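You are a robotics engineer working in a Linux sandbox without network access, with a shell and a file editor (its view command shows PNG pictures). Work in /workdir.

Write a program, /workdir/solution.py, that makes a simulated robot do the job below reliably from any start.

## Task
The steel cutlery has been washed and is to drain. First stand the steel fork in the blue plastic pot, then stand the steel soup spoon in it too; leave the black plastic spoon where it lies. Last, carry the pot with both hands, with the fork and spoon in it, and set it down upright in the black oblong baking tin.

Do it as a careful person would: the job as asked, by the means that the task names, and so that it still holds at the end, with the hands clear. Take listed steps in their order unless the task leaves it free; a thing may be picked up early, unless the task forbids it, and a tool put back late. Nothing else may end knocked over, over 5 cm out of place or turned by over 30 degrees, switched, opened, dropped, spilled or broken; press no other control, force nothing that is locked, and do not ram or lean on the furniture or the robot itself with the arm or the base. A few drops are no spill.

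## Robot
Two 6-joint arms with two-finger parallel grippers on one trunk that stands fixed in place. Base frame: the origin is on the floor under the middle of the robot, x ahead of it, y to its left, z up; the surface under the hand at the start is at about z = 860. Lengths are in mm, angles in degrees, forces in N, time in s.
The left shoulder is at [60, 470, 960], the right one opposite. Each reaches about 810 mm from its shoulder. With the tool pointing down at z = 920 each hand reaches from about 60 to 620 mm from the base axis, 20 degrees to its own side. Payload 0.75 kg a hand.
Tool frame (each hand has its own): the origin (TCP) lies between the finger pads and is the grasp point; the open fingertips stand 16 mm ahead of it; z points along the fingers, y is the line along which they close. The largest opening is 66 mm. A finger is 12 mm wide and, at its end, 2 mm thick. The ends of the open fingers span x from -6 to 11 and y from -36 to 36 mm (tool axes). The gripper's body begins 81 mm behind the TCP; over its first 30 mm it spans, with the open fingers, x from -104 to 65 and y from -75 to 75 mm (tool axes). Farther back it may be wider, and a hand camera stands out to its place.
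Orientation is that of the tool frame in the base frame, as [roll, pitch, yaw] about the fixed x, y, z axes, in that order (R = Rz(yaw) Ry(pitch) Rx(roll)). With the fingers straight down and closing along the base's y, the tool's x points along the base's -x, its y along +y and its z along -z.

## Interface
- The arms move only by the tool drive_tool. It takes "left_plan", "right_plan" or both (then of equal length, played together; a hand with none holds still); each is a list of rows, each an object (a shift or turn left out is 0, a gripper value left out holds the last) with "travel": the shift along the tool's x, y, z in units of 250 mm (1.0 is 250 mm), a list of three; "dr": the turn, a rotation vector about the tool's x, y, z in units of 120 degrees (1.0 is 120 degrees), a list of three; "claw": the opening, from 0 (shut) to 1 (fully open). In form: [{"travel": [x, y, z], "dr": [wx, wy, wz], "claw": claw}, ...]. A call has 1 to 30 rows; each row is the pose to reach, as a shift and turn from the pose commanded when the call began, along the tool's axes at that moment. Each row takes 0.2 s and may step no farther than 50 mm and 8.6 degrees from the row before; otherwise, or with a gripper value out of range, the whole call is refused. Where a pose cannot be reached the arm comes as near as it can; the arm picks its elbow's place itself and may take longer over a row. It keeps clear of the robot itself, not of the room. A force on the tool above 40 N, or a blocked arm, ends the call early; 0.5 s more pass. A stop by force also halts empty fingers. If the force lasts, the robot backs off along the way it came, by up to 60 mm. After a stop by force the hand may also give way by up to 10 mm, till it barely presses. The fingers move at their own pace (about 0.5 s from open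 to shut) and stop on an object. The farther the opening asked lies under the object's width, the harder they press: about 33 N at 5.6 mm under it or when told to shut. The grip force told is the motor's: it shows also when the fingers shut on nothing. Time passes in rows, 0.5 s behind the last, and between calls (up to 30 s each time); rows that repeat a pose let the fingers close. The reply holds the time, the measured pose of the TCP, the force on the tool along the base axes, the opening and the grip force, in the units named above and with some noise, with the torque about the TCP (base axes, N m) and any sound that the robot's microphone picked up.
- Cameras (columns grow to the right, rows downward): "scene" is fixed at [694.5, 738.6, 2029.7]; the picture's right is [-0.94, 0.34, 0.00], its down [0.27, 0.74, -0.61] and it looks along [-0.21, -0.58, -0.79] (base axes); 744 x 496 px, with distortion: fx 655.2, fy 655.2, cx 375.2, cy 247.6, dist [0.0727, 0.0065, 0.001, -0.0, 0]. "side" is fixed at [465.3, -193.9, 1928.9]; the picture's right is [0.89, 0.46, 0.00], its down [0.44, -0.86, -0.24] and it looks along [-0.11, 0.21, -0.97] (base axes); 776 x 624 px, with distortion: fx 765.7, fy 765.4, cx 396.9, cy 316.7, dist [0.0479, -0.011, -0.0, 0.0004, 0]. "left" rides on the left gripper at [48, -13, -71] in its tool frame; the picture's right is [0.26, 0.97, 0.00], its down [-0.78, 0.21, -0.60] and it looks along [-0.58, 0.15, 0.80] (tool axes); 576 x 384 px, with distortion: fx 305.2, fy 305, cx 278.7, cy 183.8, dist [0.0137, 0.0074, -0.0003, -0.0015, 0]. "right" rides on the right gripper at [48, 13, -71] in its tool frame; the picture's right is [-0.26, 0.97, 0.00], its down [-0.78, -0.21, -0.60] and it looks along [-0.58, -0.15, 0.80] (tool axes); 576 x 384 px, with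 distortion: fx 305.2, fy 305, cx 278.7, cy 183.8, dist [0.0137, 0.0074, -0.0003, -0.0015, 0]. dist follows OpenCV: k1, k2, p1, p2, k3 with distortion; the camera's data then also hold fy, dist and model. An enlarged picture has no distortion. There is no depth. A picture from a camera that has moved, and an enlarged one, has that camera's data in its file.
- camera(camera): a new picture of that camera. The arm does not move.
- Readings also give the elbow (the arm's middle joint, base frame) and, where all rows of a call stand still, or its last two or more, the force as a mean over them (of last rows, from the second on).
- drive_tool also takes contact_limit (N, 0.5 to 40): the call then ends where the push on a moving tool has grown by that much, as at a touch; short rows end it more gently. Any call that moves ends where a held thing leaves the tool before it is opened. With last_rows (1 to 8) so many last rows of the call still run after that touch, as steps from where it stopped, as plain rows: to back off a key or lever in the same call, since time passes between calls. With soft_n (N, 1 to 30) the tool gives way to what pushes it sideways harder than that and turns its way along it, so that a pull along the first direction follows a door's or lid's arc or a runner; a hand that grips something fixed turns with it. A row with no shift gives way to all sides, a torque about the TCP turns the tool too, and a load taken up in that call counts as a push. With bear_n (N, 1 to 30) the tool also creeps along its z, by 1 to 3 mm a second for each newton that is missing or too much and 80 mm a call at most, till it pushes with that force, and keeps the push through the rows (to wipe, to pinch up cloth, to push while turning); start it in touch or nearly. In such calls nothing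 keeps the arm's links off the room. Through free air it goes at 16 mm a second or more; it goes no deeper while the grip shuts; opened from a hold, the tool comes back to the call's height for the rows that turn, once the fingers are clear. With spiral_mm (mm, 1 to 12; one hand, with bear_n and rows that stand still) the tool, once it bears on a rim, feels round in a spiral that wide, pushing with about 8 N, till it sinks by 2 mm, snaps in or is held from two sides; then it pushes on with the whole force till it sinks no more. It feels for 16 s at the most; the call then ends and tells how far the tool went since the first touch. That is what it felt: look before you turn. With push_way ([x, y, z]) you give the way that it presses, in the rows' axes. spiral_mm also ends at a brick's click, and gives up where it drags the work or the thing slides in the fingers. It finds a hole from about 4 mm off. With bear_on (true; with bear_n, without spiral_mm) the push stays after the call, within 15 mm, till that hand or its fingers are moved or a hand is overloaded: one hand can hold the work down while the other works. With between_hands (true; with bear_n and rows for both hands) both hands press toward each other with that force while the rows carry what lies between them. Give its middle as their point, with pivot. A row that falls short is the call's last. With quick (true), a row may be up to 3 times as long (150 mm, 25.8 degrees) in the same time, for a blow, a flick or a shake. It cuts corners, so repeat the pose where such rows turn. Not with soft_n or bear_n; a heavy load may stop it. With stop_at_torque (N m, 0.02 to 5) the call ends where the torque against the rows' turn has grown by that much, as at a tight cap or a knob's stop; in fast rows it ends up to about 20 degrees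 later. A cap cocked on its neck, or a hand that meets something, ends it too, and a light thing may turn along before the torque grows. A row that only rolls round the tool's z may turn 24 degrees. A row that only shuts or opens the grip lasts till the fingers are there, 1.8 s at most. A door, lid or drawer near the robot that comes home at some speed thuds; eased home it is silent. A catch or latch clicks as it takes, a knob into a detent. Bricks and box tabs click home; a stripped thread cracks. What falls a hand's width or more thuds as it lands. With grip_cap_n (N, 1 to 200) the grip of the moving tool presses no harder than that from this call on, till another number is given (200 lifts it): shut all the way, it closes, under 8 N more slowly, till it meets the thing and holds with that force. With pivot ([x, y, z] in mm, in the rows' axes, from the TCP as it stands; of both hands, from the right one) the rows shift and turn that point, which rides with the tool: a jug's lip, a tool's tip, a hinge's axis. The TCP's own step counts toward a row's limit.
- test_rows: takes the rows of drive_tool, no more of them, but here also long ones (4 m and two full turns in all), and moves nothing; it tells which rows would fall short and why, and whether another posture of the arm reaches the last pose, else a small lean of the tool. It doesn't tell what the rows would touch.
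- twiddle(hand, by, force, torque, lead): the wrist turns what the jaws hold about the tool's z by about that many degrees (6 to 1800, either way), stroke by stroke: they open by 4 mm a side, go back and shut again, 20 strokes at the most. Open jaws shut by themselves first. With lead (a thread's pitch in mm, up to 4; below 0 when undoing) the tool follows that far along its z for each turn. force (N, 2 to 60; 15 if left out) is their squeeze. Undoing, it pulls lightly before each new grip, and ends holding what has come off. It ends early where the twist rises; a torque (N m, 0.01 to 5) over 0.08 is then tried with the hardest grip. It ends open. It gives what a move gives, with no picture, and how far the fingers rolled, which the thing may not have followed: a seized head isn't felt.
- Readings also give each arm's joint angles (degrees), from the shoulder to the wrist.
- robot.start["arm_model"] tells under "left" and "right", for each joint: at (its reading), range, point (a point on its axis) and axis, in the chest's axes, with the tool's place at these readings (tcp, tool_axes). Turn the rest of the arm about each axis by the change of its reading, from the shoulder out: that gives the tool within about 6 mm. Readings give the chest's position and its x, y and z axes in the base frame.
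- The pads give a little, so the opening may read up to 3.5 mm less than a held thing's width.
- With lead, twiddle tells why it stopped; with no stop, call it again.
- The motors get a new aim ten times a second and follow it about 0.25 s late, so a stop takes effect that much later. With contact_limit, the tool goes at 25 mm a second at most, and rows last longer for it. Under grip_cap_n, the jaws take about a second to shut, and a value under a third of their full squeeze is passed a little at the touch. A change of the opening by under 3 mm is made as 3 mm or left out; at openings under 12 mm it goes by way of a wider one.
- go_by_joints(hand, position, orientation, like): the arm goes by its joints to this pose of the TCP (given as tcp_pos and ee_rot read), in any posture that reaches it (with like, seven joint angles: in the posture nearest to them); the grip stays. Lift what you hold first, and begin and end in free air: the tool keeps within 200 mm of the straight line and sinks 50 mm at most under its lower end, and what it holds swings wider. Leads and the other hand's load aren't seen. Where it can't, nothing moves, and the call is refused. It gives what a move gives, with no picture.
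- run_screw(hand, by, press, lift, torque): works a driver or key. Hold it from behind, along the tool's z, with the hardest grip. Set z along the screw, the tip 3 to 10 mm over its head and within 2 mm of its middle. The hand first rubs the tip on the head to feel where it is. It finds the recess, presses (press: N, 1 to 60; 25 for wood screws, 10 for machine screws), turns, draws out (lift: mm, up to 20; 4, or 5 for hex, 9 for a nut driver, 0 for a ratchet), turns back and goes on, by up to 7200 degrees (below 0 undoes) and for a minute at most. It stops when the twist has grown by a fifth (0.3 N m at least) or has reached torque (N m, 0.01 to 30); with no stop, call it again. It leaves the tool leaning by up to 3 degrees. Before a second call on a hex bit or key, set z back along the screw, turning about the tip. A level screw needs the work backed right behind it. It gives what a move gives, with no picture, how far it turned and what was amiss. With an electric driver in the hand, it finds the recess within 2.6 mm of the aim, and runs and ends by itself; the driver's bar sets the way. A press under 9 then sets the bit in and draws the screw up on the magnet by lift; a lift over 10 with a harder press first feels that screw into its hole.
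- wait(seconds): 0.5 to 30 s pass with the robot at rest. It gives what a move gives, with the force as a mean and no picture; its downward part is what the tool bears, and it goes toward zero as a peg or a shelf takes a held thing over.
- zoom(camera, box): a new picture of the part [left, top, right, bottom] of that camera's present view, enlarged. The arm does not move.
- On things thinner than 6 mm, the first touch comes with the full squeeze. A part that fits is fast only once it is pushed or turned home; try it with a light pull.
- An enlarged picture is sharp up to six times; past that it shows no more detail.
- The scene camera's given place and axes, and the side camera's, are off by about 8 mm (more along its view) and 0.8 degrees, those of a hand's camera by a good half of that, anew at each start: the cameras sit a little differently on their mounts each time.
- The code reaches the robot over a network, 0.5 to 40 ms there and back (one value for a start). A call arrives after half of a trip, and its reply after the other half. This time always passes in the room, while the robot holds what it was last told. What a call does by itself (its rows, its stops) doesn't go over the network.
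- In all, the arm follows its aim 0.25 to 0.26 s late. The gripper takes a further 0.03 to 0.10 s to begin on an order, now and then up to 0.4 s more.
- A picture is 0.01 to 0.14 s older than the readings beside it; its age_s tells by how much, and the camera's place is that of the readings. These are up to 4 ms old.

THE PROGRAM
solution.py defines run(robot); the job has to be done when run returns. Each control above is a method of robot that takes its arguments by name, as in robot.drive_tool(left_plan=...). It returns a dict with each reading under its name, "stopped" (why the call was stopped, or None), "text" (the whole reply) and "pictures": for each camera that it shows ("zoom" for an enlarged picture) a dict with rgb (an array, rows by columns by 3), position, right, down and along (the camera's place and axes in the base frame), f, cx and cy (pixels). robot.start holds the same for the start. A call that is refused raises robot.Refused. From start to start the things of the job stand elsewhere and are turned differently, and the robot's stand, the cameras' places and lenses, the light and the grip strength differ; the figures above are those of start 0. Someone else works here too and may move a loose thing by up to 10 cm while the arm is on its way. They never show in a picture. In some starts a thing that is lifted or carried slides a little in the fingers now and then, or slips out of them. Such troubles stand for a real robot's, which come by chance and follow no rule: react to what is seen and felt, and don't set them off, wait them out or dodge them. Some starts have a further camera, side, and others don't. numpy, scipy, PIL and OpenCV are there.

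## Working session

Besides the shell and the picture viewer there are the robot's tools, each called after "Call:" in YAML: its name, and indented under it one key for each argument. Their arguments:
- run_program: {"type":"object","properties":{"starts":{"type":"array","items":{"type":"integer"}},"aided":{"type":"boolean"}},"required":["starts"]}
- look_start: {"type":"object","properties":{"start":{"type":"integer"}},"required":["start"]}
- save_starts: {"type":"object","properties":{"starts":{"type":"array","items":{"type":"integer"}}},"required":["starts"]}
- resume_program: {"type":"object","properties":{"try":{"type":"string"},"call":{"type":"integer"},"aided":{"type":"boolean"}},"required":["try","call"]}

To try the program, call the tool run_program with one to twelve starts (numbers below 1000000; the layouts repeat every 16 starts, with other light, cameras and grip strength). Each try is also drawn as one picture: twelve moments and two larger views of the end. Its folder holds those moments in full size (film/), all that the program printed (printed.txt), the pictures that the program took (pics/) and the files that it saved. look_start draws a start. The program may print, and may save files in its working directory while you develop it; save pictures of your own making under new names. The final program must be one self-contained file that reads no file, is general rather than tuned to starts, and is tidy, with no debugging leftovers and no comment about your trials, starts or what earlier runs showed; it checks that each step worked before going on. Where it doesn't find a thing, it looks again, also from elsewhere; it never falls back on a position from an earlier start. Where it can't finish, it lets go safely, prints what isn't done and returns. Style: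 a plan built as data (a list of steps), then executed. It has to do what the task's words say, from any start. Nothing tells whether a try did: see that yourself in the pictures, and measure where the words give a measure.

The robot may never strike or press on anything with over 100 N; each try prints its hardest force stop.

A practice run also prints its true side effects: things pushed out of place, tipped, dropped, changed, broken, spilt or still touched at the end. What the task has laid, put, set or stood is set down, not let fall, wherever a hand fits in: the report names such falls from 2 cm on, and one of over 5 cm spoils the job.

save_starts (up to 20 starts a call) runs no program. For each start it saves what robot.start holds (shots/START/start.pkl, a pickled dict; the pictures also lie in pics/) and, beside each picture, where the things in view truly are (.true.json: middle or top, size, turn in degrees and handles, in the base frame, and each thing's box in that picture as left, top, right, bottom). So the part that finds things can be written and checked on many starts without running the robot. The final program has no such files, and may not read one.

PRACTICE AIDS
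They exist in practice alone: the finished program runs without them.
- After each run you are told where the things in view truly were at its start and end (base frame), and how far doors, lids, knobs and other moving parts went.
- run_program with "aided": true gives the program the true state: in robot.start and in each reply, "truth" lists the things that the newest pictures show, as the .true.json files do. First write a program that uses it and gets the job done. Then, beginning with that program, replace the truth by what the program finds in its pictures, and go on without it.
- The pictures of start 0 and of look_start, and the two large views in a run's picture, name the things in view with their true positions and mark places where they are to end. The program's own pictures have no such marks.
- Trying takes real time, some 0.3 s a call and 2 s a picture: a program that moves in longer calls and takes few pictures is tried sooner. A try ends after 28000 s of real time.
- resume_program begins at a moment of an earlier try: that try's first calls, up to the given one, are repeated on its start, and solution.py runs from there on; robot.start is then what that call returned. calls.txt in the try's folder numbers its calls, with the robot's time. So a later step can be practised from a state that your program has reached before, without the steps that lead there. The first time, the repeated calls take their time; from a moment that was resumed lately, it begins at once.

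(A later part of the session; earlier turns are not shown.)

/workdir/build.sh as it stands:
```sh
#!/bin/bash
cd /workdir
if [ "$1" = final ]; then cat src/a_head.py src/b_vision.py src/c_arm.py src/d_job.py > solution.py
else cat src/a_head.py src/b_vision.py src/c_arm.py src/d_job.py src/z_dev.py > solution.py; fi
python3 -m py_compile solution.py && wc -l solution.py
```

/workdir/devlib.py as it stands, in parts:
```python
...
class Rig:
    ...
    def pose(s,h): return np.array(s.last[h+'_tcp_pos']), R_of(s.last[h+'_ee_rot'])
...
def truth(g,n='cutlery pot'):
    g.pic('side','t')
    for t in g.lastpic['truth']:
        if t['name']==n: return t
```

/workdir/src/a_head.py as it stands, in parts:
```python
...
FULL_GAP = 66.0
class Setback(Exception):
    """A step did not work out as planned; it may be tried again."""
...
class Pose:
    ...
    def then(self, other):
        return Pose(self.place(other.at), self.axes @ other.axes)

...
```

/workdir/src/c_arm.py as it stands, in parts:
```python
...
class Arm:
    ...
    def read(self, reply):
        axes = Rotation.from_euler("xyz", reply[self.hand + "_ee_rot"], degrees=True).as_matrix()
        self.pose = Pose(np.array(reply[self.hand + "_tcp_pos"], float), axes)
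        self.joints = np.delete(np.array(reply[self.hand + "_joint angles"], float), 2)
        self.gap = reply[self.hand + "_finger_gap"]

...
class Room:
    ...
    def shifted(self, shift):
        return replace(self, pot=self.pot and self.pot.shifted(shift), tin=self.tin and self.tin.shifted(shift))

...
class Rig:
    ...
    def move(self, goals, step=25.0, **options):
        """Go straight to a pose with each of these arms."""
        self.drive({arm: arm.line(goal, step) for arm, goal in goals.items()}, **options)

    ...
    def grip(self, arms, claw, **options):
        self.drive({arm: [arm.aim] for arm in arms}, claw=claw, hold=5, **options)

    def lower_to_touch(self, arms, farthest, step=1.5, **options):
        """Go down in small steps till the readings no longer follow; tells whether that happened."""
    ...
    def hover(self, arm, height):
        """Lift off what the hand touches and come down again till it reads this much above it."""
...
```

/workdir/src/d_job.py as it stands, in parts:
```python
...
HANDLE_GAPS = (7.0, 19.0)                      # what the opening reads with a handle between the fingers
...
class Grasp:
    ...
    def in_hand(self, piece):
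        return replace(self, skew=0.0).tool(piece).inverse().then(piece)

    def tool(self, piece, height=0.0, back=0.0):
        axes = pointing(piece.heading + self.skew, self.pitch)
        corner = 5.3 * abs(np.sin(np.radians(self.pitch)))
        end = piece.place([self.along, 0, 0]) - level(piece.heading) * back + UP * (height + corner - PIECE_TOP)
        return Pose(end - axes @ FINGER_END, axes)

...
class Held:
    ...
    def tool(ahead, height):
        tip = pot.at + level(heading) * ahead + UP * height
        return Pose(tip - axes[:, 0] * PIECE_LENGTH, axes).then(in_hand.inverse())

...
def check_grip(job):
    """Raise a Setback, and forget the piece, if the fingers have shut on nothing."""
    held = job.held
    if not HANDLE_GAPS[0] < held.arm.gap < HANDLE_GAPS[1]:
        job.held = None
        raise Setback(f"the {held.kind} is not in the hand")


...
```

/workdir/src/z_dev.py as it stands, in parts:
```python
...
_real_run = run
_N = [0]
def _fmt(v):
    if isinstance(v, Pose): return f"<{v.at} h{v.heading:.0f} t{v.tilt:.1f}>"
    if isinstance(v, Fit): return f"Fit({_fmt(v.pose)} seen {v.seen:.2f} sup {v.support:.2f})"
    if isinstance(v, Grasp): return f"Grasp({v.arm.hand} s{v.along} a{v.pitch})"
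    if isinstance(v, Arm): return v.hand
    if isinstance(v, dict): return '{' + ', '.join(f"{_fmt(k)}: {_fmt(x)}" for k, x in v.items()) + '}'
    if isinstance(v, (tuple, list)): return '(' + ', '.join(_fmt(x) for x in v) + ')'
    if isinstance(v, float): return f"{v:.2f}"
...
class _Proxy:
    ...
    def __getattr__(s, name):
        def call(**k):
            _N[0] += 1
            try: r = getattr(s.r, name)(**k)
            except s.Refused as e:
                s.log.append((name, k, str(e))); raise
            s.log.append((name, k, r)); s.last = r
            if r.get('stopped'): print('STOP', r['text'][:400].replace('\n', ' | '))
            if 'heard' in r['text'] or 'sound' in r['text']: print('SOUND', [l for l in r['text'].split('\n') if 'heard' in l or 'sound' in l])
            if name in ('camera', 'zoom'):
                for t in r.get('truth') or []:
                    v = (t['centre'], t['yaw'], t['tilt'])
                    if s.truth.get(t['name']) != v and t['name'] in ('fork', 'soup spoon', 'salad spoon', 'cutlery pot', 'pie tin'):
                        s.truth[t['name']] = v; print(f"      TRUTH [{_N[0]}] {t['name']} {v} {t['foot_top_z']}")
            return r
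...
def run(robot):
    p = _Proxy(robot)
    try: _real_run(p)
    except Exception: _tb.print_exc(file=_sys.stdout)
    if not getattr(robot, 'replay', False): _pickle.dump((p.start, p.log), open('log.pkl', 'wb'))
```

```bash
cd /workdir && cat src/d_job.py
```

```text
# ---------------------------------------------------------------- looking round

PARK = (120.0, 330.0, 1075.0)                  # the left hand's place; the right one's mirrors it
LOOKOUTS = ((190.0, 200.0, 0.0), (190.0, 30.0, 0.0), (340.0, 120.0, 0.0), (200.0, 300.0, 35.0))   # x, y, heading
LOOKOUT_Z = 1150.0
CLEAR_Z = 1060.0


class Job:
    """What the robot knows of the state of its work."""

    def __init__(self, robot):
        self.rig = Rig(robot)
        self.room = Room()
        self.held = None           # the piece of cutlery in a hand
        self.carry = None          # the pot between both hands
        self.pot_in_tin = False

    def free_arms(self):
        return [arm for arm in self.rig.arms.values() if not self.carry and not (self.held and self.held.arm is arm)]

    def load_of(self, arm):
        return [self.held.points()] if self.held and self.held.arm is arm else []


def mirrored_pose(arm, x, y, z, heading, pitch=0.0):
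    return Pose(np.array([x, -arm.side * y, z]), pointing(-arm.side * heading, pitch))


def park(job, arm):
    """Take a hand out of the fixed cameras' way."""
    goal = mirrored_pose(arm, *PARK, -67.0)
    if norm(arm.forward(arm.aim).at - goal.at) > 15.0:
        job.rig.rise(arm, CLEAR_Z)
        job.rig.travel(arm, goal, job.room, job.load_of(arm))
        job.rig.anchor(arm)


def viewpoints(job, with_hands):
    """Views of the counter, one after another: the fixed cameras', then the free hands' from high up."""
    rig = job.rig
    rig.wide = {camera: rig.look(camera) for camera in rig.fixed_cameras}
    yield from rig.wide.items()
    for arm in job.free_arms() if with_hands else ():
        for x, y, heading in LOOKOUTS:
            rig.travel(arm, mirrored_pose(arm, x, y, LOOKOUT_Z, heading, 10.0), job.room, claw=1.0)
            yield arm.hand, rig.look(arm.hand)
        park(job, arm)


def sight(rig, camera, view, kinds):
    """Where one view shows the pot, the tin and these pieces of cutlery."""
    def closer(points):
        return (camera in rig.wide and rig.look_closely(camera, points)) or view

    pot = spot_pot(view)
    pot = pot and best_of([fit_pot(view, pot)], seen=0.5, support=0.6)
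    hidden = [pot.place(POT_BODY)] if pot else []
    seen = {"pot": pot, "tin": find_tin(view.without(hidden, 2))}
    for kind in kinds:
        for guess in piece_places(view.without(hidden, 2), kind, WORK_AREA):
            close = closer(guess.place(box_points((-35, 225), (-40, 40), (0, 0), pitch=300)))
            seen[kind] = recognise(close.without(hidden, 4), kind, guess)
            if seen[kind]:
                break
    return {name: pose for name, pose in seen.items() if pose}


def survey(job, needed, also=(), with_hands=True):
    """Look till the things needed are found; what is seen of the pot and the tin goes into job.room."""
    for arm in job.rig.arms.values():
        park(job, arm)
    found = {}
    for camera, view in viewpoints(job, with_hands):
        seen = sight(job.rig, camera, view, [kind for kind in OUTLINES if kind in (*needed, *also) and kind not in found])
        shift = found["pot"].at - seen["pot"].at if "pot" in found and "pot" in seen else np.zeros(3)
        found = {name: pose.shifted(shift) for name, pose in seen.items()} | found
        job.room.pot, job.room.tin = found.get("pot", job.room.pot), found.get("tin", job.room.tin)
        if all(name in found for name in needed):
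            break
    else:
        raise Setback("cannot find the " + " or the ".join(name for name in needed if name not in found))
    for arm in job.rig.arms.values():
        park(job, arm)
    return found


def check_pot_has_stayed(job):
    """Raise a Setback if a fixed camera shows blue near the pot where the survey had none."""
    for camera, before in job.rig.wide.items():
        near = before.silhouette(job.room.pot.place(POT_BODY * [3.6, 3.6, 1.0])) > 0
        known = cv2.dilate(is_blue(before.rgb).astype(np.uint8), np.ones((9, 9), np.uint8)) > 0
        fresh = is_blue(job.rig.look(camera).rgb) & near & ~known
        if fresh.sum() > 0.08 * before.silhouette(job.room.pot.place(POT_BODY)).sum():
            raise Setback("the pot has been moved")


def penalty(value, wanted, scale):
    """A cost that grows quickly as a value falls short of what is wanted."""
    return (np.maximum(wanted - value, 0.0) / scale) ** 2


def cramp(arm, poses):
    """A cost for coming near the joints' limits; infinite beyond them."""
    leeway = arm.leeway(poses)
    return penalty(leeway, 12.0, 7.0) if leeway > 3.0 else np.inf


def overreach(stretch):
    """A cost for a long reach, where the joints' friction reads as a large force."""
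    return np.where(stretch < 590.0, penalty(520.0, stretch, 26.0), np.inf)


def strain(arm, poses):
    return cramp(arm, poses) + overreach(max(arm.stretch(pose) for pose in poses))


# ---------------------------------------------------------------- the cutlery

PICK_GAP = 36.0
HANDLE_GAPS = (7.0, 19.0)                      # what the opening reads with a handle between the fingers
FINGER_END = np.array([3.1, 0.0, FINGERTIP])
SEATS = ((16.0, 0.0), (20.0, -24.0))           # for the first and second piece: lean, and its tip's place


@dataclass
class Grasp:
    """A pinch across a lying handle, with the piece's head in the hand camera's view."""
    arm: Arm
    along: float         # from the end of the handle
    pitch: float
    skew: float = 0.0    # for where the wrist cannot turn all the way; the pads then turn the piece

    def in_hand(self, piece):
        return replace(self, skew=0.0).tool(piece).inverse().then(piece)

    def tool(self, piece, height=0.0, back=0.0):
        axes = pointing(piece.heading + self.skew, self.pitch)
        corner = 5.3 * abs(np.sin(np.radians(self.pitch)))
        end = piece.place([self.along, 0, 0]) - level(piece.heading) * back + UP * (height + corner - PIECE_TOP)
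        return Pose(end - axes @ FINGER_END, axes)

    def lookout(self, piece, height):
        """A pose from which the whole piece is seen, swung toward the shoulder where the arm is too short."""
        tool = self.tool(piece, height, 30.0 + height * (0.3 + np.tan(np.radians(self.pitch))))
        point = piece.place([self.along, 0, 0])
        hinge = level(heading_of(self.arm.shoulder - point) + 90.0)
        poses = [Pose(point, turn(*hinge * angle)).then(tool.shifted(-point)) for angle in range(0, 31, 5)]
        return next((pose for pose in poses if self.arm.stretch(pose) < 530.0), poses[-1])

    def approach(self, piece):
        high = replace(self, pitch=0.0).lookout(piece, 150.0)
        return [high, self.lookout(piece, 45.0), self.tool(piece, 18.0), self.tool(piece)]


@dataclass
class Held:
    kind: str
    arm: Arm
    came_from: Pose
    in_hand: Pose

    def points(self):
        return self.in_hand.place(box_points((0, PIECE_LENGTH), (-15, 15), (0, 0), pitch=20))


def insertion(arm, in_hand, pot, heading, count):
    """Tool poses that put a piece head first into the pot, leaning toward the heading, away from the hand:
    where the camera sees the pot past the fingers, over the pot's mouth, and on its floor."""
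    lean, seat = SEATS[count]
    axes = turn(0, 0, heading + 180.0) @ turn(0, 90.0 - lean, 0)

    def tool(ahead, height):
        tip = pot.at + level(heading) * ahead + UP * height
        return Pose(tip - axes[:, 0] * PIECE_LENGTH, axes).then(in_hand.inverse())

    short = tool(-45.0, POT_HEIGHT + 45.0)
    return short.shifted(short.axes[:, 1] * arm.side * 24.0), tool(-2.0, POT_HEIGHT + 22.0), tool(seat, POT_FLOOR)


def choose_heading(arm, in_hand, room):
    """The cost and heading of the best insertion.  The handles are to lean one way, clear of the hands."""
    wished = next(iter(room.standing.values()), 0.0)
    options = []
    for heading in range(-90, 91, 15):
        poses = insertion(arm, in_hand, room.pot, heading, len(room.standing))
        cost = abs(heading - wished) / 25 + strain(arm, poses)
        if np.isfinite(cost):
            hand = poses[-1].place(hand_points(PICK_GAP))
            clearance = min(replace(room, standing={}).clearance(hand).min(), hand[:, 2].min() - COUNTER_Z)
            cost += penalty(clearance, 16.0, 5.0)
        options.append((cost, heading))
    return min(options)


def choose_grasp(arms, piece, room, clutter=np.zeros((0, 2))):
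    """The grasp that keeps best clear of other things and lets the hand go on into the pot."""
    options = []
    for arm, along, pitch, skew in product(arms, range(28, 57, 7), range(-20, 41, 10), (0.0, -11.0, 11.0)):
        grasp = Grasp(arm, along, pitch, skew)
        poses = grasp.approach(piece)
        cost = abs(along - 42.0) / 20 + abs(pitch - 10.0) / 15 + abs(skew) / 4 + strain(arm, poses)
        if not np.isfinite(cost):
            continue
        clearance = room.clearance(np.vstack([pose.place(hand_points(PICK_GAP)) for pose in poses[1:]])).min()
        beside = outside(np.abs(clutter[:, 0] - along) - 7.0, np.abs(clutter[:, 1]) - PICK_GAP / 2 - 5.0)
        cost += penalty(clearance, 24.0, 7.5) + penalty(beside.min(initial=99.0), 7.0, 7.0)
        if clearance > 3.0:
            options.append((cost + choose_heading(arm, grasp.in_hand(piece), room)[0], grasp))
    cost, grasp = min(options, key=lambda option: option[0], default=(np.inf, None))
    if not np.isfinite(cost):
        raise Setback("no hand can get at the handle")
    return grasp


def lying(piece, along):
    """A fitted piece laid level about the place where it is to be gripped."""
    return Pose(piece.place([along, 0, 0]), turn(0, 0, piece.heading)).then(Pose(np.array([-along, 0.0, 0.0])))


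def home_in(job, kind):
    """Bring a hand just over a piece's handle, looking again at each height."""
    rig = job.rig
    expected = survey(job, ("pot", kind))[kind]
    grasp = choose_grasp(rig.arms.values(), expected, job.room)
    arm = grasp.arm
    rig.travel(arm, grasp.approach(expected)[0], job.room, claw=1.0)
    view = rig.look(arm.hand)
    places = piece_places(view, kind, area_round(middle_of(expected), 170.0))
    piece = next(filter(None, (recognise(view, kind, guess) for guess in places)), None)
    if not piece or norm(middle_of(piece) - middle_of(expected)) > 60.0 or abs(wrapped(piece.heading - expected.heading)) > 15.0:
        raise Setback(f"the {kind} is not where it was seen")
    piece = lying(piece, grasp.along)
    grasp = choose_grasp([arm], piece, job.room.shifted(piece.at - expected.at), clutter_beside(view, piece))
    for stage, spread in ((1, (15, 15, 8, 2, 3, 5)), (2, (2, 8, 2, 2, 3, 3))):
        check_pot_has_stayed(job)
        rig.settle({arm: grasp.approach(piece)[stage]}, claw=PICK_GAP / FULL_GAP)
        view = rig.look(arm.hand)
        fits = [fit_piece(view, kind, piece.then(Pose(np.array([x, y, 0.0]))), spread)
                for x, y in product((0.0, -spread[0], spread[0]), (0.0, -10.0, 10.0))]
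        piece = best_of(fits, seen=0.4, support=0.55)
        if not piece:
            raise Setback(f"the {kind} is no longer under the hand")
        piece = lying(piece, grasp.along)
    return grasp, piece


def pick_up(job, kind):
    rig = job.rig
    grasp, piece = home_in(job, kind)
    arm = grasp.arm
    missing = arm.forward(arm.aim).at - arm.pose.at
    rig.move({arm: grasp.tool(piece, 8.0).shifted(missing)}, step=5.0)
    if not rig.lower_to_touch([arm], 24.0):
        raise Setback("the fingers did not find the counter")
    rig.grip([arm], 0.0)
    job.held = Held(kind, arm, arm.pose.then(grasp.in_hand(piece)), grasp.in_hand(piece))
    rig.move({arm: arm.forward(arm.aim).shifted(70.0 * UP)}, step=12.0)
    look_at_load(job)


def check_grip(job):
    """Raise a Setback, and forget the piece, if the fingers have shut on nothing."""
    held = job.held
    if not HANDLE_GAPS[0] < held.arm.gap < HANDLE_GAPS[1]:
        job.held = None
        raise Setback(f"the {held.kind} is not in the hand")


def look_at_load(job):
    """A view from the hand that holds a piece, from which the piece's place in the fingers is renewed."""
    held, arm = job.held, job.held.arm
    check_grip(job)
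    view = job.rig.look(arm.hand)
    pinch = held.in_hand.inverse().place(FINGER_END) * [1, 0, 0]
    fits = [fit_piece(view, held.kind, arm.pose.then(held.in_hand).then(Pose(np.array([slide, 0.0, 0.0]))),
                      (8, 1, 1, 3, 5, 2), (5, 3, 2, 1.5), pinch) for slide in (0.0, -12.0, 12.0)]
    piece = best_of(fits, seen=0.25, support=0.55)
    if piece:
        held.in_hand = arm.pose.inverse().then(piece)
    return view


def upright_about(pot, height):
    """A fitted pot stood upright about the point of its axis at this height."""
    return Pose(pot.place([0, 0, height]) - UP * height)


def stand_in_pot(job, kind):
    rig, held, arm, count = job.rig, job.held, job.held.arm, len(job.room.standing)
    check_grip(job)
    cost, heading = choose_heading(arm, held.in_hand, job.room)
    if not np.isfinite(cost):
        lay_down(job)
        raise Setback(f"the pot is out of reach with this grip on the {kind}")
    pot = job.room.pot
    rig.rise(arm, CLEAR_Z)
    rig.travel(arm, insertion(arm, held.in_hand, pot, heading, count)[0], job.room, [held.points()])
    for stage in (1, 2):
        view = look_at_load(job).without([arm.pose.then(held.in_hand).place(OUTLINES[kind])], 4)
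        pot = pot_near(view, pot)
        if not pot:
            survey(job, ("pot",))
            raise Setback("the pot is not under the hand")
        pot = upright_about(pot, POT_HEIGHT)
        _, mouth, seat = insertion(arm, held.in_hand, pot, heading, count)
        if stage == 1:
            rig.settle({arm: mouth})
    missing = arm.forward(arm.aim).at - arm.pose.at
    rig.move({arm: mouth.shifted(missing - 10.0 * UP)}, step=8.0)
    rig.move({arm: seat.shifted(missing + 22.0 * UP)}, step=10.0)
    check_grip(job)
    rig.lower_to_touch([arm], 40.0, step=2.0)
    rig.look(arm.hand)
    rig.grip([arm], PICK_GAP / FULL_GAP)
    job.held = None
    job.room.standing[kind] = heading
    rig.look(arm.hand)
    rig.move({arm: arm.forward(arm.aim).shifted(45.0 * UP - 40.0 * level(heading))}, step=12.0, claw=1.0)
    rig.look(arm.hand)
    if kind in survey(job, ("pot",), also=(kind,)):
        del job.room.standing[kind]
        raise Setback(f"the {kind} lies beside the pot")
    for camera in rig.wide:
        rig.look_closely(camera, job.room.pot.place(POT_BODY * [2.2, 2.2, 1.9]))


def lay_down(job):
    """Put the piece that is held back where it came from."""
    rig, held, arm = job.rig, job.held, job.held.arm
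    tool = held.came_from.then(held.in_hand.inverse())
    rig.rise(arm, CLEAR_Z)
    rig.travel(arm, tool.shifted(150.0 * UP), job.room, [held.points()])
    rig.settle({arm: tool.shifted(25.0 * UP)})
    rig.lower_to_touch([arm], 45.0, step=2.0)
    rig.grip([arm], PICK_GAP / FULL_GAP)
    job.held = None


# ---------------------------------------------------------------- the pot

GRIP_HEIGHT = 84.0
GRIP_PITCH = 65.0
GRIP_REACH = 33.5          # how far from the pot's axis a hand's open fingertips meet its wall
SQUEEZE = 8.0
LIFT = TIN_HEIGHT + 20.0
STAND_OFF = 70.0


def cradle(pot, heading, back=0.0):
    """The tool pose in which both open fingertips touch the pot's wall, or stand so far back from it."""
    axes = pointing(heading, GRIP_PITCH)
    return pot.then(Pose(UP * GRIP_HEIGHT - level(heading) * (GRIP_REACH + back) - axes @ FINGER_END, axes))


@dataclass
class Carry:
    """The pot pressed between the two open hands.  All but pot and origin is told in the pot's axes."""
    headings: dict
    aims: dict           # the tool poses aimed at
    readings: dict       # the tools' places as they were read at first
    origin: Pose         # where the pot was taken, by the fixed cameras
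    pot: Pose
    trims: dict = field(default_factory=dict)

    @property
    def across(self):
        """The way from the left hand to the right one."""
        left, right = self.readings.values()
        return self.pot.axes @ level(heading_of(right - left))


def choose_spot(headings, pot, tin):
    """The cost and pose of the best spot in the tin: as near its middle as both arms reach with ease.
    The pot may be turned on the way, which lets the farther arm reach straighter."""
    grid = np.array(list(product(np.linspace(-82, 82, 9), np.linspace(-54, 54, 7), [0.0])))
    places, options = tin.place(grid) * [1, 1, 0] + UP * COUNTER_Z, []
    for twist in (-30.0, -15.0, 0.0, 15.0, 30.0):
        costs = norm(grid / [82, 54, 1]) ** 2 + abs(twist) / 40
        for arm, heading in headings.items():
            tool = cradle(Pose(LIFT * UP), heading + twist)
            costs += overreach(arm.stretch(Pose(tool.at + places, tool.axes)))
        spot = Pose(places[costs.argmin()], turn(0, 0, twist))
        way = [pot.toward(spot, share).shifted(LIFT * UP) for share in np.linspace(0, 1, 6)] + [spot]
        options.append((costs.min() + sum(cramp(arm, [cradle(pose, heading) for pose in way] + [cradle(spot, heading, 40.0)])
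                                          for arm, heading in headings.items()), spot))
    return min(options, key=lambda option: option[0])


def choose_headings(rig, room):
    """From where each hand is to come at the pot: as nearly opposite as the arms' reach allows."""
    options = []
    for left, right in product(range(-110, -39, 10), range(40, 111, 10)):
        headings = dict(zip(rig.arms.values(), (left, right)))
        cost = ((180 - right + left) / 36) ** 2 if 130 <= right - left <= 180 else np.inf
        for arm, heading in headings.items():
            back = cradle(room.pot, heading, STAND_OFF)
            cost += strain(arm, [back.shifted(110.0 * UP), back.shifted(55.0 * UP), back, cradle(room.pot, heading)])
        if np.isfinite(cost):
            options.append((cost + choose_spot(headings, room.pot, room.tin)[0], headings))
    cost, headings = min(options, key=lambda option: option[0], default=(np.inf, None))
    if not np.isfinite(cost):
        raise Setback("the two hands cannot reach both the pot and the tin")
    return headings


def take_pot(job, _):
    rig = job.rig
    survey(job, ("pot", "tin"))
    headings = choose_headings(rig, job.room)
    pots = dict.fromkeys(headings, job.room.pot)
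    for arm, heading in headings.items():
        rig.travel(arm, cradle(pots[arm], heading, STAND_OFF).shifted(110.0 * UP), job.room, claw=1.0)
    for back in (STAND_OFF, 30.0):
        check_pot_has_stayed(job)
        rig.settle({arm: cradle(pots[arm], heading, back) for arm, heading in headings.items()})
        for arm in headings:
            pot = pot_near(rig.look(arm.hand), pots[arm])
            if not pot:
                raise Setback(f"the pot is not before the {arm.hand} hand")
            pots[arm] = upright_about(pot, GRIP_HEIGHT)
    rig.settle({arm: cradle(pots[arm], heading, 8.0) for arm, heading in headings.items()}, step=8.0)
    rig.move({arm: arm.forward(arm.aim).shifted(level(heading) * 8.0) for arm, heading in headings.items()}, step=3.0)
    pot = Pose(np.mean([pose.at for pose in pots.values()], 0))
    job.carry = carry = Carry(headings, {arm: pot.inverse().then(arm.forward(arm.aim)) for arm in headings},
                              {arm: arm.pose.at - pot.at for arm in headings}, job.room.pot, pot)
    for share in (0.5, 1.0):
        squeeze(carry, share * SQUEEZE)
        rig.grip(headings, 1.0)
    rig.grip(headings, 1.0 - 4.0 / FULL_GAP)
    carry.readings = {arm: arm.pose.at - pot.at for arm in headings}
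    for arm in headings:
        rig.look(arm.hand)


def squeeze(carry, force):
    for arm in carry.headings:
        arm.push = -arm.side * force * carry.across


def shift_pot(job, goal, stride):
    """Carry the pot to a pose in short moves, keeping the hands level with each other."""
    carry, begin = job.carry, job.carry.pot
    left, right = carry.headings
    for share in np.linspace(0, 1, int(norm(goal.at - begin.at) / stride) + 2)[1:]:
        carry.pot = pot = begin.toward(goal, share)
        squeeze(carry, SQUEEZE)
        job.rig.move({arm: pot.then(aim).shifted(carry.trims.get(arm, 0.0)) for arm, aim in carry.aims.items()},
                     step=stride / 3, hold=0)
        misses = {arm: pot.place(reading) - arm.pose.at for arm, reading in carry.readings.items()}
        closed = (misses[right] - misses[left]) @ carry.across
        for arm, miss in misses.items():
            miss = miss - arm.side * carry.across * closed / 2
            carry.trims[arm] = np.clip(carry.trims.get(arm, 0.0) + 0.6 * miss, -15.0, 15.0)


def carry_pot(job, _):
    rig, carry = job.rig, job.carry
    offset = carry.pot.at - carry.origin.at
    shift_pot(job, carry.pot.shifted(LIFT * UP), 9.0)
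    for arm in carry.headings:
        rig.look(arm.hand)
    spot = choose_spot(carry.headings, carry.origin, job.room.tin)[1]
    shift_pot(job, spot.shifted(offset + LIFT * UP), 24.0)
    for camera in (*HANDS, *rig.wide):
        rig.look(camera)
    shift_pot(job, spot.shifted(offset + 16.0 * UP), 9.0)
    job.room.pot = Pose(spot.at)
    set_pot_down(job)
    found = survey(job, ("pot", "tin"))
    job.pot_in_tin = bool(np.all(np.abs(found["tin"].inverse().place(found["pot"].at)[:2]) < TIN_HALF - 40.0))
    if not job.pot_in_tin:
        raise Setback("the pot does not stand in the tin")


def set_pot_down(job):
    rig, carry = job.rig, job.carry
    rig.lower_to_touch(carry.headings, 36.0, step=2.0)
    squeeze(carry, 0.0)
    rig.grip(carry.headings, 1.0)
    job.carry = None
    rig.move({arm: arm.forward(arm.aim).shifted(8.0 * UP - 45.0 * carry.pot.axes @ level(heading))
              for arm, heading in carry.headings.items()}, step=8.0)


# ---------------------------------------------------------------- the plan

def is_taken_up(job, kind):
    return kind in job.room.standing or bool(job.held and job.held.kind == kind)


def stands_in_pot(job, kind):
    return kind in job.room.standing


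def pot_is_taken(job, _):
    return job.pot_in_tin or job.carry is not None


def pot_is_in_tin(job, _):
    return job.pot_in_tin


@dataclass(frozen=True)
class Step:
    says: str
    act: Callable
    done: Callable
    thing: str
    tries: int = 6


PLAN = [
    Step("pick up the fork", pick_up, is_taken_up, "fork"),
    Step("stand the fork in the pot", stand_in_pot, stands_in_pot, "fork"),
    Step("pick up the spoon", pick_up, is_taken_up, "spoon"),
    Step("stand the spoon in the pot", stand_in_pot, stands_in_pot, "spoon"),
    Step("take the pot in both hands", take_pot, pot_is_taken, "pot"),
    Step("set the pot down in the tin", carry_pot, pot_is_in_tin, "pot"),
]


def steps_left(job):
    return [step for step in PLAN if not step.done(job, step.thing)]


def attempt(job, says, act, *arguments):
    try:
        act(job, *arguments)
    except (Setback, job.rig.robot.Refused) as setback:
        print(f"Could not {says}: {setback}.")
        job.rig.fixed_cameras.reverse()


def run(robot):
    """Always go on with the first step whose result does not hold, so that what was lost is done again."""
    job, tries = Job(robot), Counter()
    while steps_left(job):
        step = steps_left(job)[0]
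        tries[step] += 1
        if tries[step] > step.tries:
            break
        attempt(job, step.says, step.act, step.thing)
    undone = [step.says for step in steps_left(job)]
    if job.held:
        attempt(job, f"lay the {job.held.kind} down", lay_down)
    if job.carry:
        attempt(job, "set the pot down", set_pot_down)
    for arm in job.free_arms():
        attempt(job, f"take the {arm.hand} hand away", park, arm)
    print("Not done: " + "; ".join(undone) + "." if undone else "The pot stands in the tin with the fork and the spoon in it.")
```

```bash
cd /workdir && ls runs runs/008_start2 runs/008_start2/film; cat tmp/tp.py; cat devlib.py; ls tmp
```

```text
runs:
002_start0
003_start0
004_start0
005_start0
006_start0
006_start1
006_start2
007_start0
008_start2
008_start4

runs/008_start2:
calls.txt
film
film.png
pics
printed.txt
solution.py

runs/008_start2/film:
00_0s.png
01_21s.png
02_35s.png
03_58s.png
04_79s.png
05_96s.png
06_121s.png
07_143s.png
08_178s.png
09_222s.png
10_260s.png
11_318s.png
import sys,pickle,json,time; sys.path.insert(0,'.')
exec(''.join(open(f'src/{n}.py').read() for n in ('a_head','b_vision','c_arm','d_job')))
np.set_printoptions(precision=0,suppress=True,linewidth=170)
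def truths(s):
    t={}
    for c in ['scene','side','left','right']:
        for th in json.load(open(f'shots/{s}/pics/000_{c}.true.json'))['things']: t[th['name']]=th
    return t
class R: pass
for s in range(16):
    r=R(); r.start=pickle.load(open(f'shots/{s}/start.pkl','rb')); t=truths(s); job=Job(r); rig=job.rig
    room=Room(on_counter(*t['cutlery pot']['centre'][:2]),on_counter(*t['pie tin']['centre'][:2],t['pie tin']['yaw']))
    o=f'{s} '
    for arm in rig.arms.values():
        P=arm.inverse(mirrored_pose(arm,*PARK,-67.)); c,path=rig.route(arm,arm.aim,P,Room()); arm.aim=P; o+=f'park {c:.0f} '
        if s==0: print([round(arm.leeway([mirrored_pose(arm,x,y,LOOKOUT_Z,h,10.)])) for x,y,h in LOOKOUTS],P)
    for k,n in (('fork','fork'),('spoon','soup spoon')):
        piece=on_counter(*t[n]['centre'][:2],t[n]['yaw'],5).then(Pose(np.array([-95.,0,0]))); t0=time.time()
        g=choose_grasp(rig.arms.values(),piece,room); ih=g.tool(piece).inverse().then(piece); c,h=choose_heading(g.arm,ih,room); arm=g.arm
        cl=room.clearance(g.tool(piece).place(hand_points(36))).min()
        c1,_=rig.route(arm,arm.aim,arm.inverse(g.approach(piece)[0]),room)
        up=g.tool(piece); up=next(p for p in [up.shifted(UP*(z-up.at[2])) for z in range(1060,870,-15)] if arm.leeway([p])>3 and arm.stretch(p)<588); o+=f'z{up.at[2]:.0f} st{arm.stretch(g.tool(piece)):.0f} '; ins=insertion(arm,ih,room.pot,h,len(room.standing))
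        c2,p=rig.route(arm,arm.inverse(up),arm.inverse(ins[0]),room,[Held(k,arm,piece,ih).points()])
        o+=f'| {k} {arm.hand[0]} s{g.along:.0f} a{g.pitch:.0f} k{g.skew:.0f} cl{cl:.0f} H{h} c{c:.1f} routes {c1:.0f} {c2:.0f} n{len(p)} {time.time()-t0:.1f}s '
        room.standing[k]=h
    t0=time.time(); H=choose_headings(rig,room); c,spot=choose_spot(H,room.pot,room.tin)
    o+=f"| {list(H.values())} tw{spot.heading:.0f} c{c:.1f} spot {room.tin.inverse().place(spot.at)[:2]} str {[round(a.stretch(cradle(spot,h).shifted(LIFT*UP))) for a,h in H.items()]} {time.time()-t0:.1f}s"
    print(o)
import numpy as np, pickle, time
from scipy.spatial.transform import Rotation as Rot, Slerp
np.set_printoptions(precision=1, suppress=True, linewidth=160)
def R_of(rpy): return Rot.from_euler('xyz', rpy, degrees=True).as_matrix()
def rpy_of(R): return Rot.from_matrix(R).as_euler('xyz', degrees=True)
def rv(v): return Rot.from_rotvec(np.radians(np.array(v,float))).as_matrix()
def down(heading, pitch=0.0):
    """tool down, -x toward heading; pitch>0 leans z toward -x"""
    return rv([0,0,heading]) @ np.diag([-1.,1,-1]) @ rv([0,-pitch,0])
def project(pic, P):
    P=np.atleast_2d(P)-pic['position']
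    x=P@pic['right']/(P@pic['along']); y=P@pic['down']/(P@pic['along'])
    k=pic.get('dist',np.zeros(5)); r2=x*x+y*y
    g=1+k[0]*r2+k[1]*r2*r2+k[4]*r2**3
    xd=x*g+2*k[2]*x*y+k[3]*(r2+2*x*x); yd=y*g+k[2]*(r2+2*y*y)+2*k[3]*x*y
    return np.stack([pic['f']*xd+pic['cx'], pic.get('fy',pic['f'])*yd+pic['cy']],-1)
class Rig:
    def __init__(s, robot):
        s.r=robot; s.last=robot.start; s.cmd={h:s.pose(h) for h in ('left','right')}; s.log=[]; s.claw={'left':1.,'right':1.}
    def pose(s,h): return np.array(s.last[h+'_tcp_pos']), R_of(s.last[h+'_ee_rot'])
    def show(s,h,tag=''):
        p,R=s.pose(h); cp,cR=s.cmd[h]; L=s.last
        print(f"{tag} {h} t={L['time']} p={p} dp={p-cp} dR={np.degrees(Rot.from_matrix(R@cR.T).as_rotvec())} F={L[h+'_contact_force']} T={L[h+'_wrist_torque']} gap={L[h+'_finger_gap']} g={L[h+'_gripper_force']} q={L[h+'_joint angles']} stop={L['stopped']}")
    def joints(s,h,p,R,**k):
        s.last=s.r.go_by_joints(hand=h,position=[float(v) for v in p],orientation=[float(v) for v in rpy_of(R)],**k); s.cmd[h]=(np.array(p,float),R); return s.last
    def rows(s,h,poses,claw=None):
        p0,R0=s.cmd[h]
        return [dict(travel=(R0.T@(p-p0)/250).tolist(), dr=(np.degrees(Rot.from_matrix(R0.T@R).as_rotvec())/120).tolist(), **({} if claw is None else {'claw':claw})) for p,R in poses]
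    def line(s,h,p,R,n):
        p0,R0=s.cmd[h]; w=Rot.from_matrix(R@R0.T).as_rotvec()
        return [(p0+(np.array(p)-p0)*t, Rot.from_rotvec(w*t).as_matrix()@R0) for t in np.arange(1,n+1)/n]
    def go(s,goals,step=30,turn=7,hold=1,claw=None,**k):
        n=1
        for h,(p,R) in goals.items():
            p0,R0=s.cmd[h]
            n=max(n,int(np.ceil(np.linalg.norm(np.array(p)-p0)/step)),int(np.ceil(np.degrees(Rot.from_matrix(R@R0.T).magnitude())/turn)))
        paths={h:s.line(h,p,R,n)+[(np.array(p,float),R)]*hold for h,(p,R) in goals.items()}
        return s.play(paths,claw,**k)
    def play(s,paths,claw=None,**k):
        n=len(next(iter(paths.values())))
        for i in range(0,n,30):
            s.last=s.r.drive_tool(**{h+'_plan':s.rows(h,P[i:i+30],claw) for h,P in paths.items()},**k)
            for h,P in paths.items(): s.cmd[h]=P[i:i+30][-1]
            if s.last['stopped']:
                print('STOPPED',s.last['text'])
                for h in paths: s.cmd[h]=s.pose(h)
                break
        return s.last
    def pic(s,cam,tag='',box=None):
        if box is not None:
            H,W=s.r.start['pictures'][cam]['rgb'].shape[:2]; box=np.clip(box,0,[W,H,W,H])
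        r=s.r.camera(camera=cam) if box is None else s.r.zoom(camera=cam,box=[int(v) for v in box])
        pic=list(r['pictures'].values())[0]
        s.log.append(dict(tag=tag,cam=cam,pic=pic,read={k:v for k,v in {**s.last,**r}.items() if k!='pictures'}))
        s.lastpic=r
        return pic
    def save(s,name='log.pkl'): pickle.dump(s.log,open(name,'wb'))
SG={'left':-1,'right':1}; SH={'left':np.array([60,470,960.]),'right':np.array([60,-470,960.])}
L1,L2,L3,BEND=305.9,300.0,199.8,11.31
def fk(h,q):
    s=SG[h]; a,b=np.radians(q[1]+BEND),np.radians(q[1]+q[2])
    W=SH[h]+rv([0,0,s*q[0]])@np.array([L1*np.sin(a)+L2*np.sin(b),0,L1*np.cos(a)+L2*np.cos(b)])
    R=rv([0,0,s*q[0]])@rv([0,q[1]+q[2],0])@rv([0,0,s*q[3]])@rv([0,q[4],0])@rv([0,0,s*q[5]])
    return W+L3*R[:,2],R
def ik(h,p,R):
    s=SG[h]; w=np.array(p)-L3*R[:,2]-SH[h]; d=np.linalg.norm(w)
    if d>L1+L2: return None
    hd=np.degrees(np.arctan2(w[1],w[0])); el=np.degrees(np.arccos(w[2]/d))
    a=el-np.degrees(np.arccos((L1*L1+d*d-L2*L2)/(2*L1*d))); b=el+np.degrees(np.arccos((L2*L2+d*d-L1*L1)/(2*L2*d)))
    M=(rv([0,0,hd])@rv([0,b,0])).T@R
    q4,q5,q6=Rot.from_matrix(M).as_euler('ZYZ',degrees=True)
    return np.array([s*hd,a-BEND,b-a+BEND,s*q4,q5,s*q6])
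def q_of(read,h): return np.delete(np.array(read[h+'_joint angles']),2)
def jac(h,q):
    p,R=fk(h,q); J=np.zeros((6,6))
    for i in range(6):
        d=np.zeros(6); d[i]=0.01; p2,R2=fk(h,q+d); J[:3,i]=(p2-p)/np.radians(0.01)/1000; J[3:,i]=Rot.from_matrix(R2@R.T).as_rotvec()/np.radians(0.01)
    return J
def show2(g,tag=''):
    for h in ('left','right'):
        p,R=g.pose(h); cp,cR=g.cmd[h]; L=g.last; q=q_of(L,h); qc=ik(h,cp,cR)
        tau=jac(h,q).T@np.r_[L[h+'_contact_force'],L[h+'_wrist_torque']]
        print(f"{tag} {h[0]} p={p} dp={p-cp} F={L[h+'_contact_force']} gap={L[h+'_finger_gap']} g={L[h+'_gripper_force']} dq={np.round(q-qc,1) if qc is not None else None} tau={tau}")
def truth(g,n='cutlery pot'):
    g.pic('side','t')
    for t in g.lastpic['truth']:
        if t['name']==n: return t
a.png
b.png
e_pinch.py
fb.py
fr.py
gr.py
m_scene_0.png
m_scene_1.png
m_scene_2.png
m_scene_3.png
m_side.png
m_side_0.png
m_side_1.png
m_side_2.png
m_side_3.png
mont.py
mont2.py
p2.py
potfit.py
rect1.py
rect2.py
tf.py
tips.py
tp.py
tq.py
tv.py
```

View /workdir/start0/pics/000_scene.png

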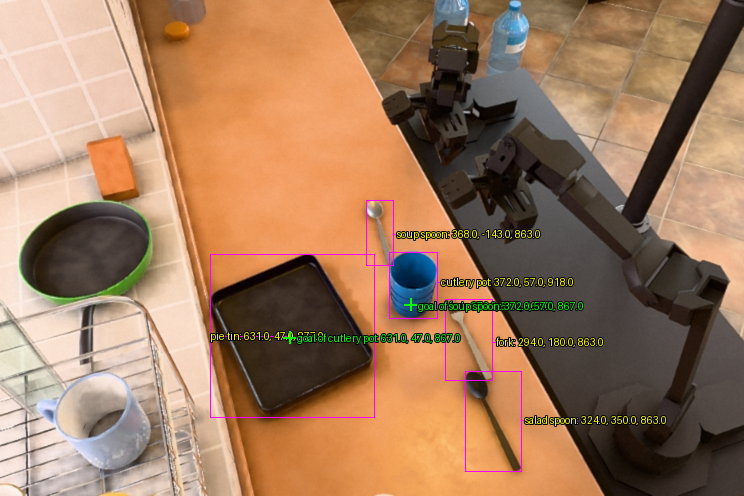

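```bash
cd /workdir && python3 - <<'E'
import re
p='src/z_dev.py'; s=open(p).read()
s=s.replace("""                    v = (t['centre'], t['yaw'], t['tilt'])
                    if s.truth.get(t['name']) != v and t['name'] in ('fork', 'soup spoon', 'salad spoon', 'cutlery pot', 'pie tin'):
""","""                    if t['name'] not in ('fork', 'soup spoon', 'salad spoon', 'cutlery pot', 'pie tin'): continue
                    v = (t.get('centre'), t.get('yaw'), t.get('tilt'))
                    if s.truth.get(t['name']) != v:
""").replace("{t['foot_top_z']}","{t.get('foot_top_z')}")
# quiet: detailed trace goes to a file
s=s.replace("_N = [0]\n","""_N = [0]
_LOG = open('trace.txt', 'w')
_print = print
def print(*a, **k):
    k.pop('file', None); _print(*a, file=_LOG, flush=True, **k)
    t = ' '.join(str(x) for x in a)
    if t.startswith(('Could not', 'Not done', 'The pot stands', 'STOP', 'SOUND', 'RESULT', 'Traceback')): _print(f'[{_N[0]}]', t[:1500] if t.startswith('Trace') else t[:230])
""").replace("except Exception: _tb.print_exc(file=_sys.stdout)","except Exception: print(_tb.format_exc())")
open(p,'w').write(s)

p='src/d_job.py'; s=open(p).read()
s=s.replace("""PICK_GAP = 36.0
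""","""PICK_GAP = 36.0
TOUCH_GAP = 27.0
""")
s=s.replace("""    rig.move({arm: grasp.tool(piece, 8.0).shifted(missing)}, step=5.0)
    if not rig.lower_to_touch([arm], 24.0):
        raise Setback("the fingers did not find the counter")
    rig.grip([arm], 0.0)
    job.held = Held(kind, arm, arm.pose.then(grasp.in_hand(piece)), grasp.in_hand(piece))
""","""    rig.move({arm: grasp.tool(piece, 8.0).shifted(missing)}, step=5.0, claw=TOUCH_GAP / FULL_GAP)
    if not rig.lower_to_touch([arm], 24.0):
        raise Setback("the fingers did not find the counter")
    rig.hover(arm, 0.6)
    job.held = Held(kind, arm, arm.pose.then(grasp.in_hand(piece)), grasp.in_hand(piece))
    rig.grip([arm], 0.0)
    check_grip(job)
""")
s=s.replace("""def check_grip(job):
    \"\"\"Raise a Setback, and forget the piece, if the fingers have shut on nothing.\"\"\"
    held = job.held
    if not HANDLE_GAPS[0] < held.arm.gap < HANDLE_GAPS[1]:
""","""def check_grip(job):
    \"\"\"Raise a Setback, and forget the piece, if the fingers have shut on nothing.\"\"\"
    held = job.held
    if held.arm.gap > HANDLE_GAPS[1]:
        job.rig.grip([held.arm], 0.0)
    if held.arm.gap < HANDLE_GAPS[0]:
""")
s=s.replace("HANDLE_GAPS = (7.0, 19.0) ","HANDLE_GAPS = (2.0, 19.0) ")
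open(p,'w').write(s)
E
./build.sh
```

```text
1435 solution.py
```

Call:
run_program:
  starts: [0,2]
  aided: true

```text
start 0: the program ran to its end; ended at 310 s after 192 calls; force stops 0; side effects: none; picture: runs/009_start0/film.png
truly, at the start (base frame, mm): fork middle [294.0, 180.0, 863.0], turned -90.0 degrees; cutlery pot middle [372.0, 57.0, 918.0], turned -92.0 degrees; soup spoon middle [368.0, -143.0, 863.0], turned -97.0 degrees; pie tin middle [631.0, 47.0, 877.0], turned 99.0 degrees; salad spoon middle [324.0, 350.0, 863.0], turned -90.0 degrees
truly, at the end (base frame, mm): fork middle [392.0, 57.0, 941.0], turned 174.0 degrees; cutlery pot middle [372.0, 57.0, 918.0], turned -92.0 degrees; soup spoon middle [366.0, -142.0, 863.0], turned -97.0 degrees; pie tin middle [631.0, 47.0, 877.0], turned 99.0 degrees; salad spoon middle [324.0, 350.0, 863.0], turned -90.0 degrees
truly, parts that move: cutlery drawer slides from 0 (shut) to 351 (open) mm: 0 at the start, 0 to 0 on the way, 0 at the end
[125] Could not stand the spoon in the pot: the pot is not under the hand.
[133] Could not stand the spoon in the pot: the pot is not under the hand.
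[141] Could not stand the spoon in the pot: the pot is not under the hand.
[151] Could not stand the spoon in the pot: the pot is not under the hand.
[159] Could not stand the spoon in the pot: the pot is not under the hand.
[167] Could not stand the spoon in the pot: the pot is not under the hand.
[192] Not done: stand the spoon in the pot; take the pot in both hands; set the pot down in the tin.

start 2: the program ran to its end; ended at 182 s after 105 calls; force stops 0; side effects: none; picture: runs/009_start2/film.png
truly, at the start (base frame, mm): fork middle [279.0, 187.0, 863.0], turned -89.0 degrees; cutlery pot middle [376.0, 50.0, 918.0], turned -90.0 degrees; soup spoon middle [276.0, -53.0, 862.0], turned 15.0 degrees; pie tin middle [610.0, 13.0, 877.0], turned 0.0 degrees; salad spoon middle [346.0, 350.0, 863.0], turned -90.0 degrees
truly, at the end (base frame, mm): fork middle [285.0, 187.0, 863.0], turned -88.0 degrees; cutlery pot middle [376.0, 50.0, 918.0], turned -90.0 degrees; soup spoon middle [276.0, -53.0, 862.0], turned 15.0 degrees; pie tin middle [610.0, 13.0, 877.0], turned 0.0 degrees; salad spoon middle [346.0, 350.0, 863.0], turned -90.0 degrees
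truly, parts that move: cutlery drawer slides from 0 (shut) to 351 (open) mm: 0 at the start, 0 to 0 on the way, 0 at the end
[45] Could not stand the fork in the pot: the pot is not under the hand.
[53] Could not stand the fork in the pot: the pot is not under the hand.
[61] Could not stand the fork in the pot: the pot is not under the hand.
[69] Could not stand the fork in the pot: the pot is not under the hand.
[77] Could not stand the fork in the pot: the pot is not under the hand.
[85] Could not stand the fork in the pot: the pot is not under the hand.
[105] Not done: stand the fork in the pot; pick up the spoon; stand the spoon in the pot; take the pot in both hands; set the pot down in the tin.
```

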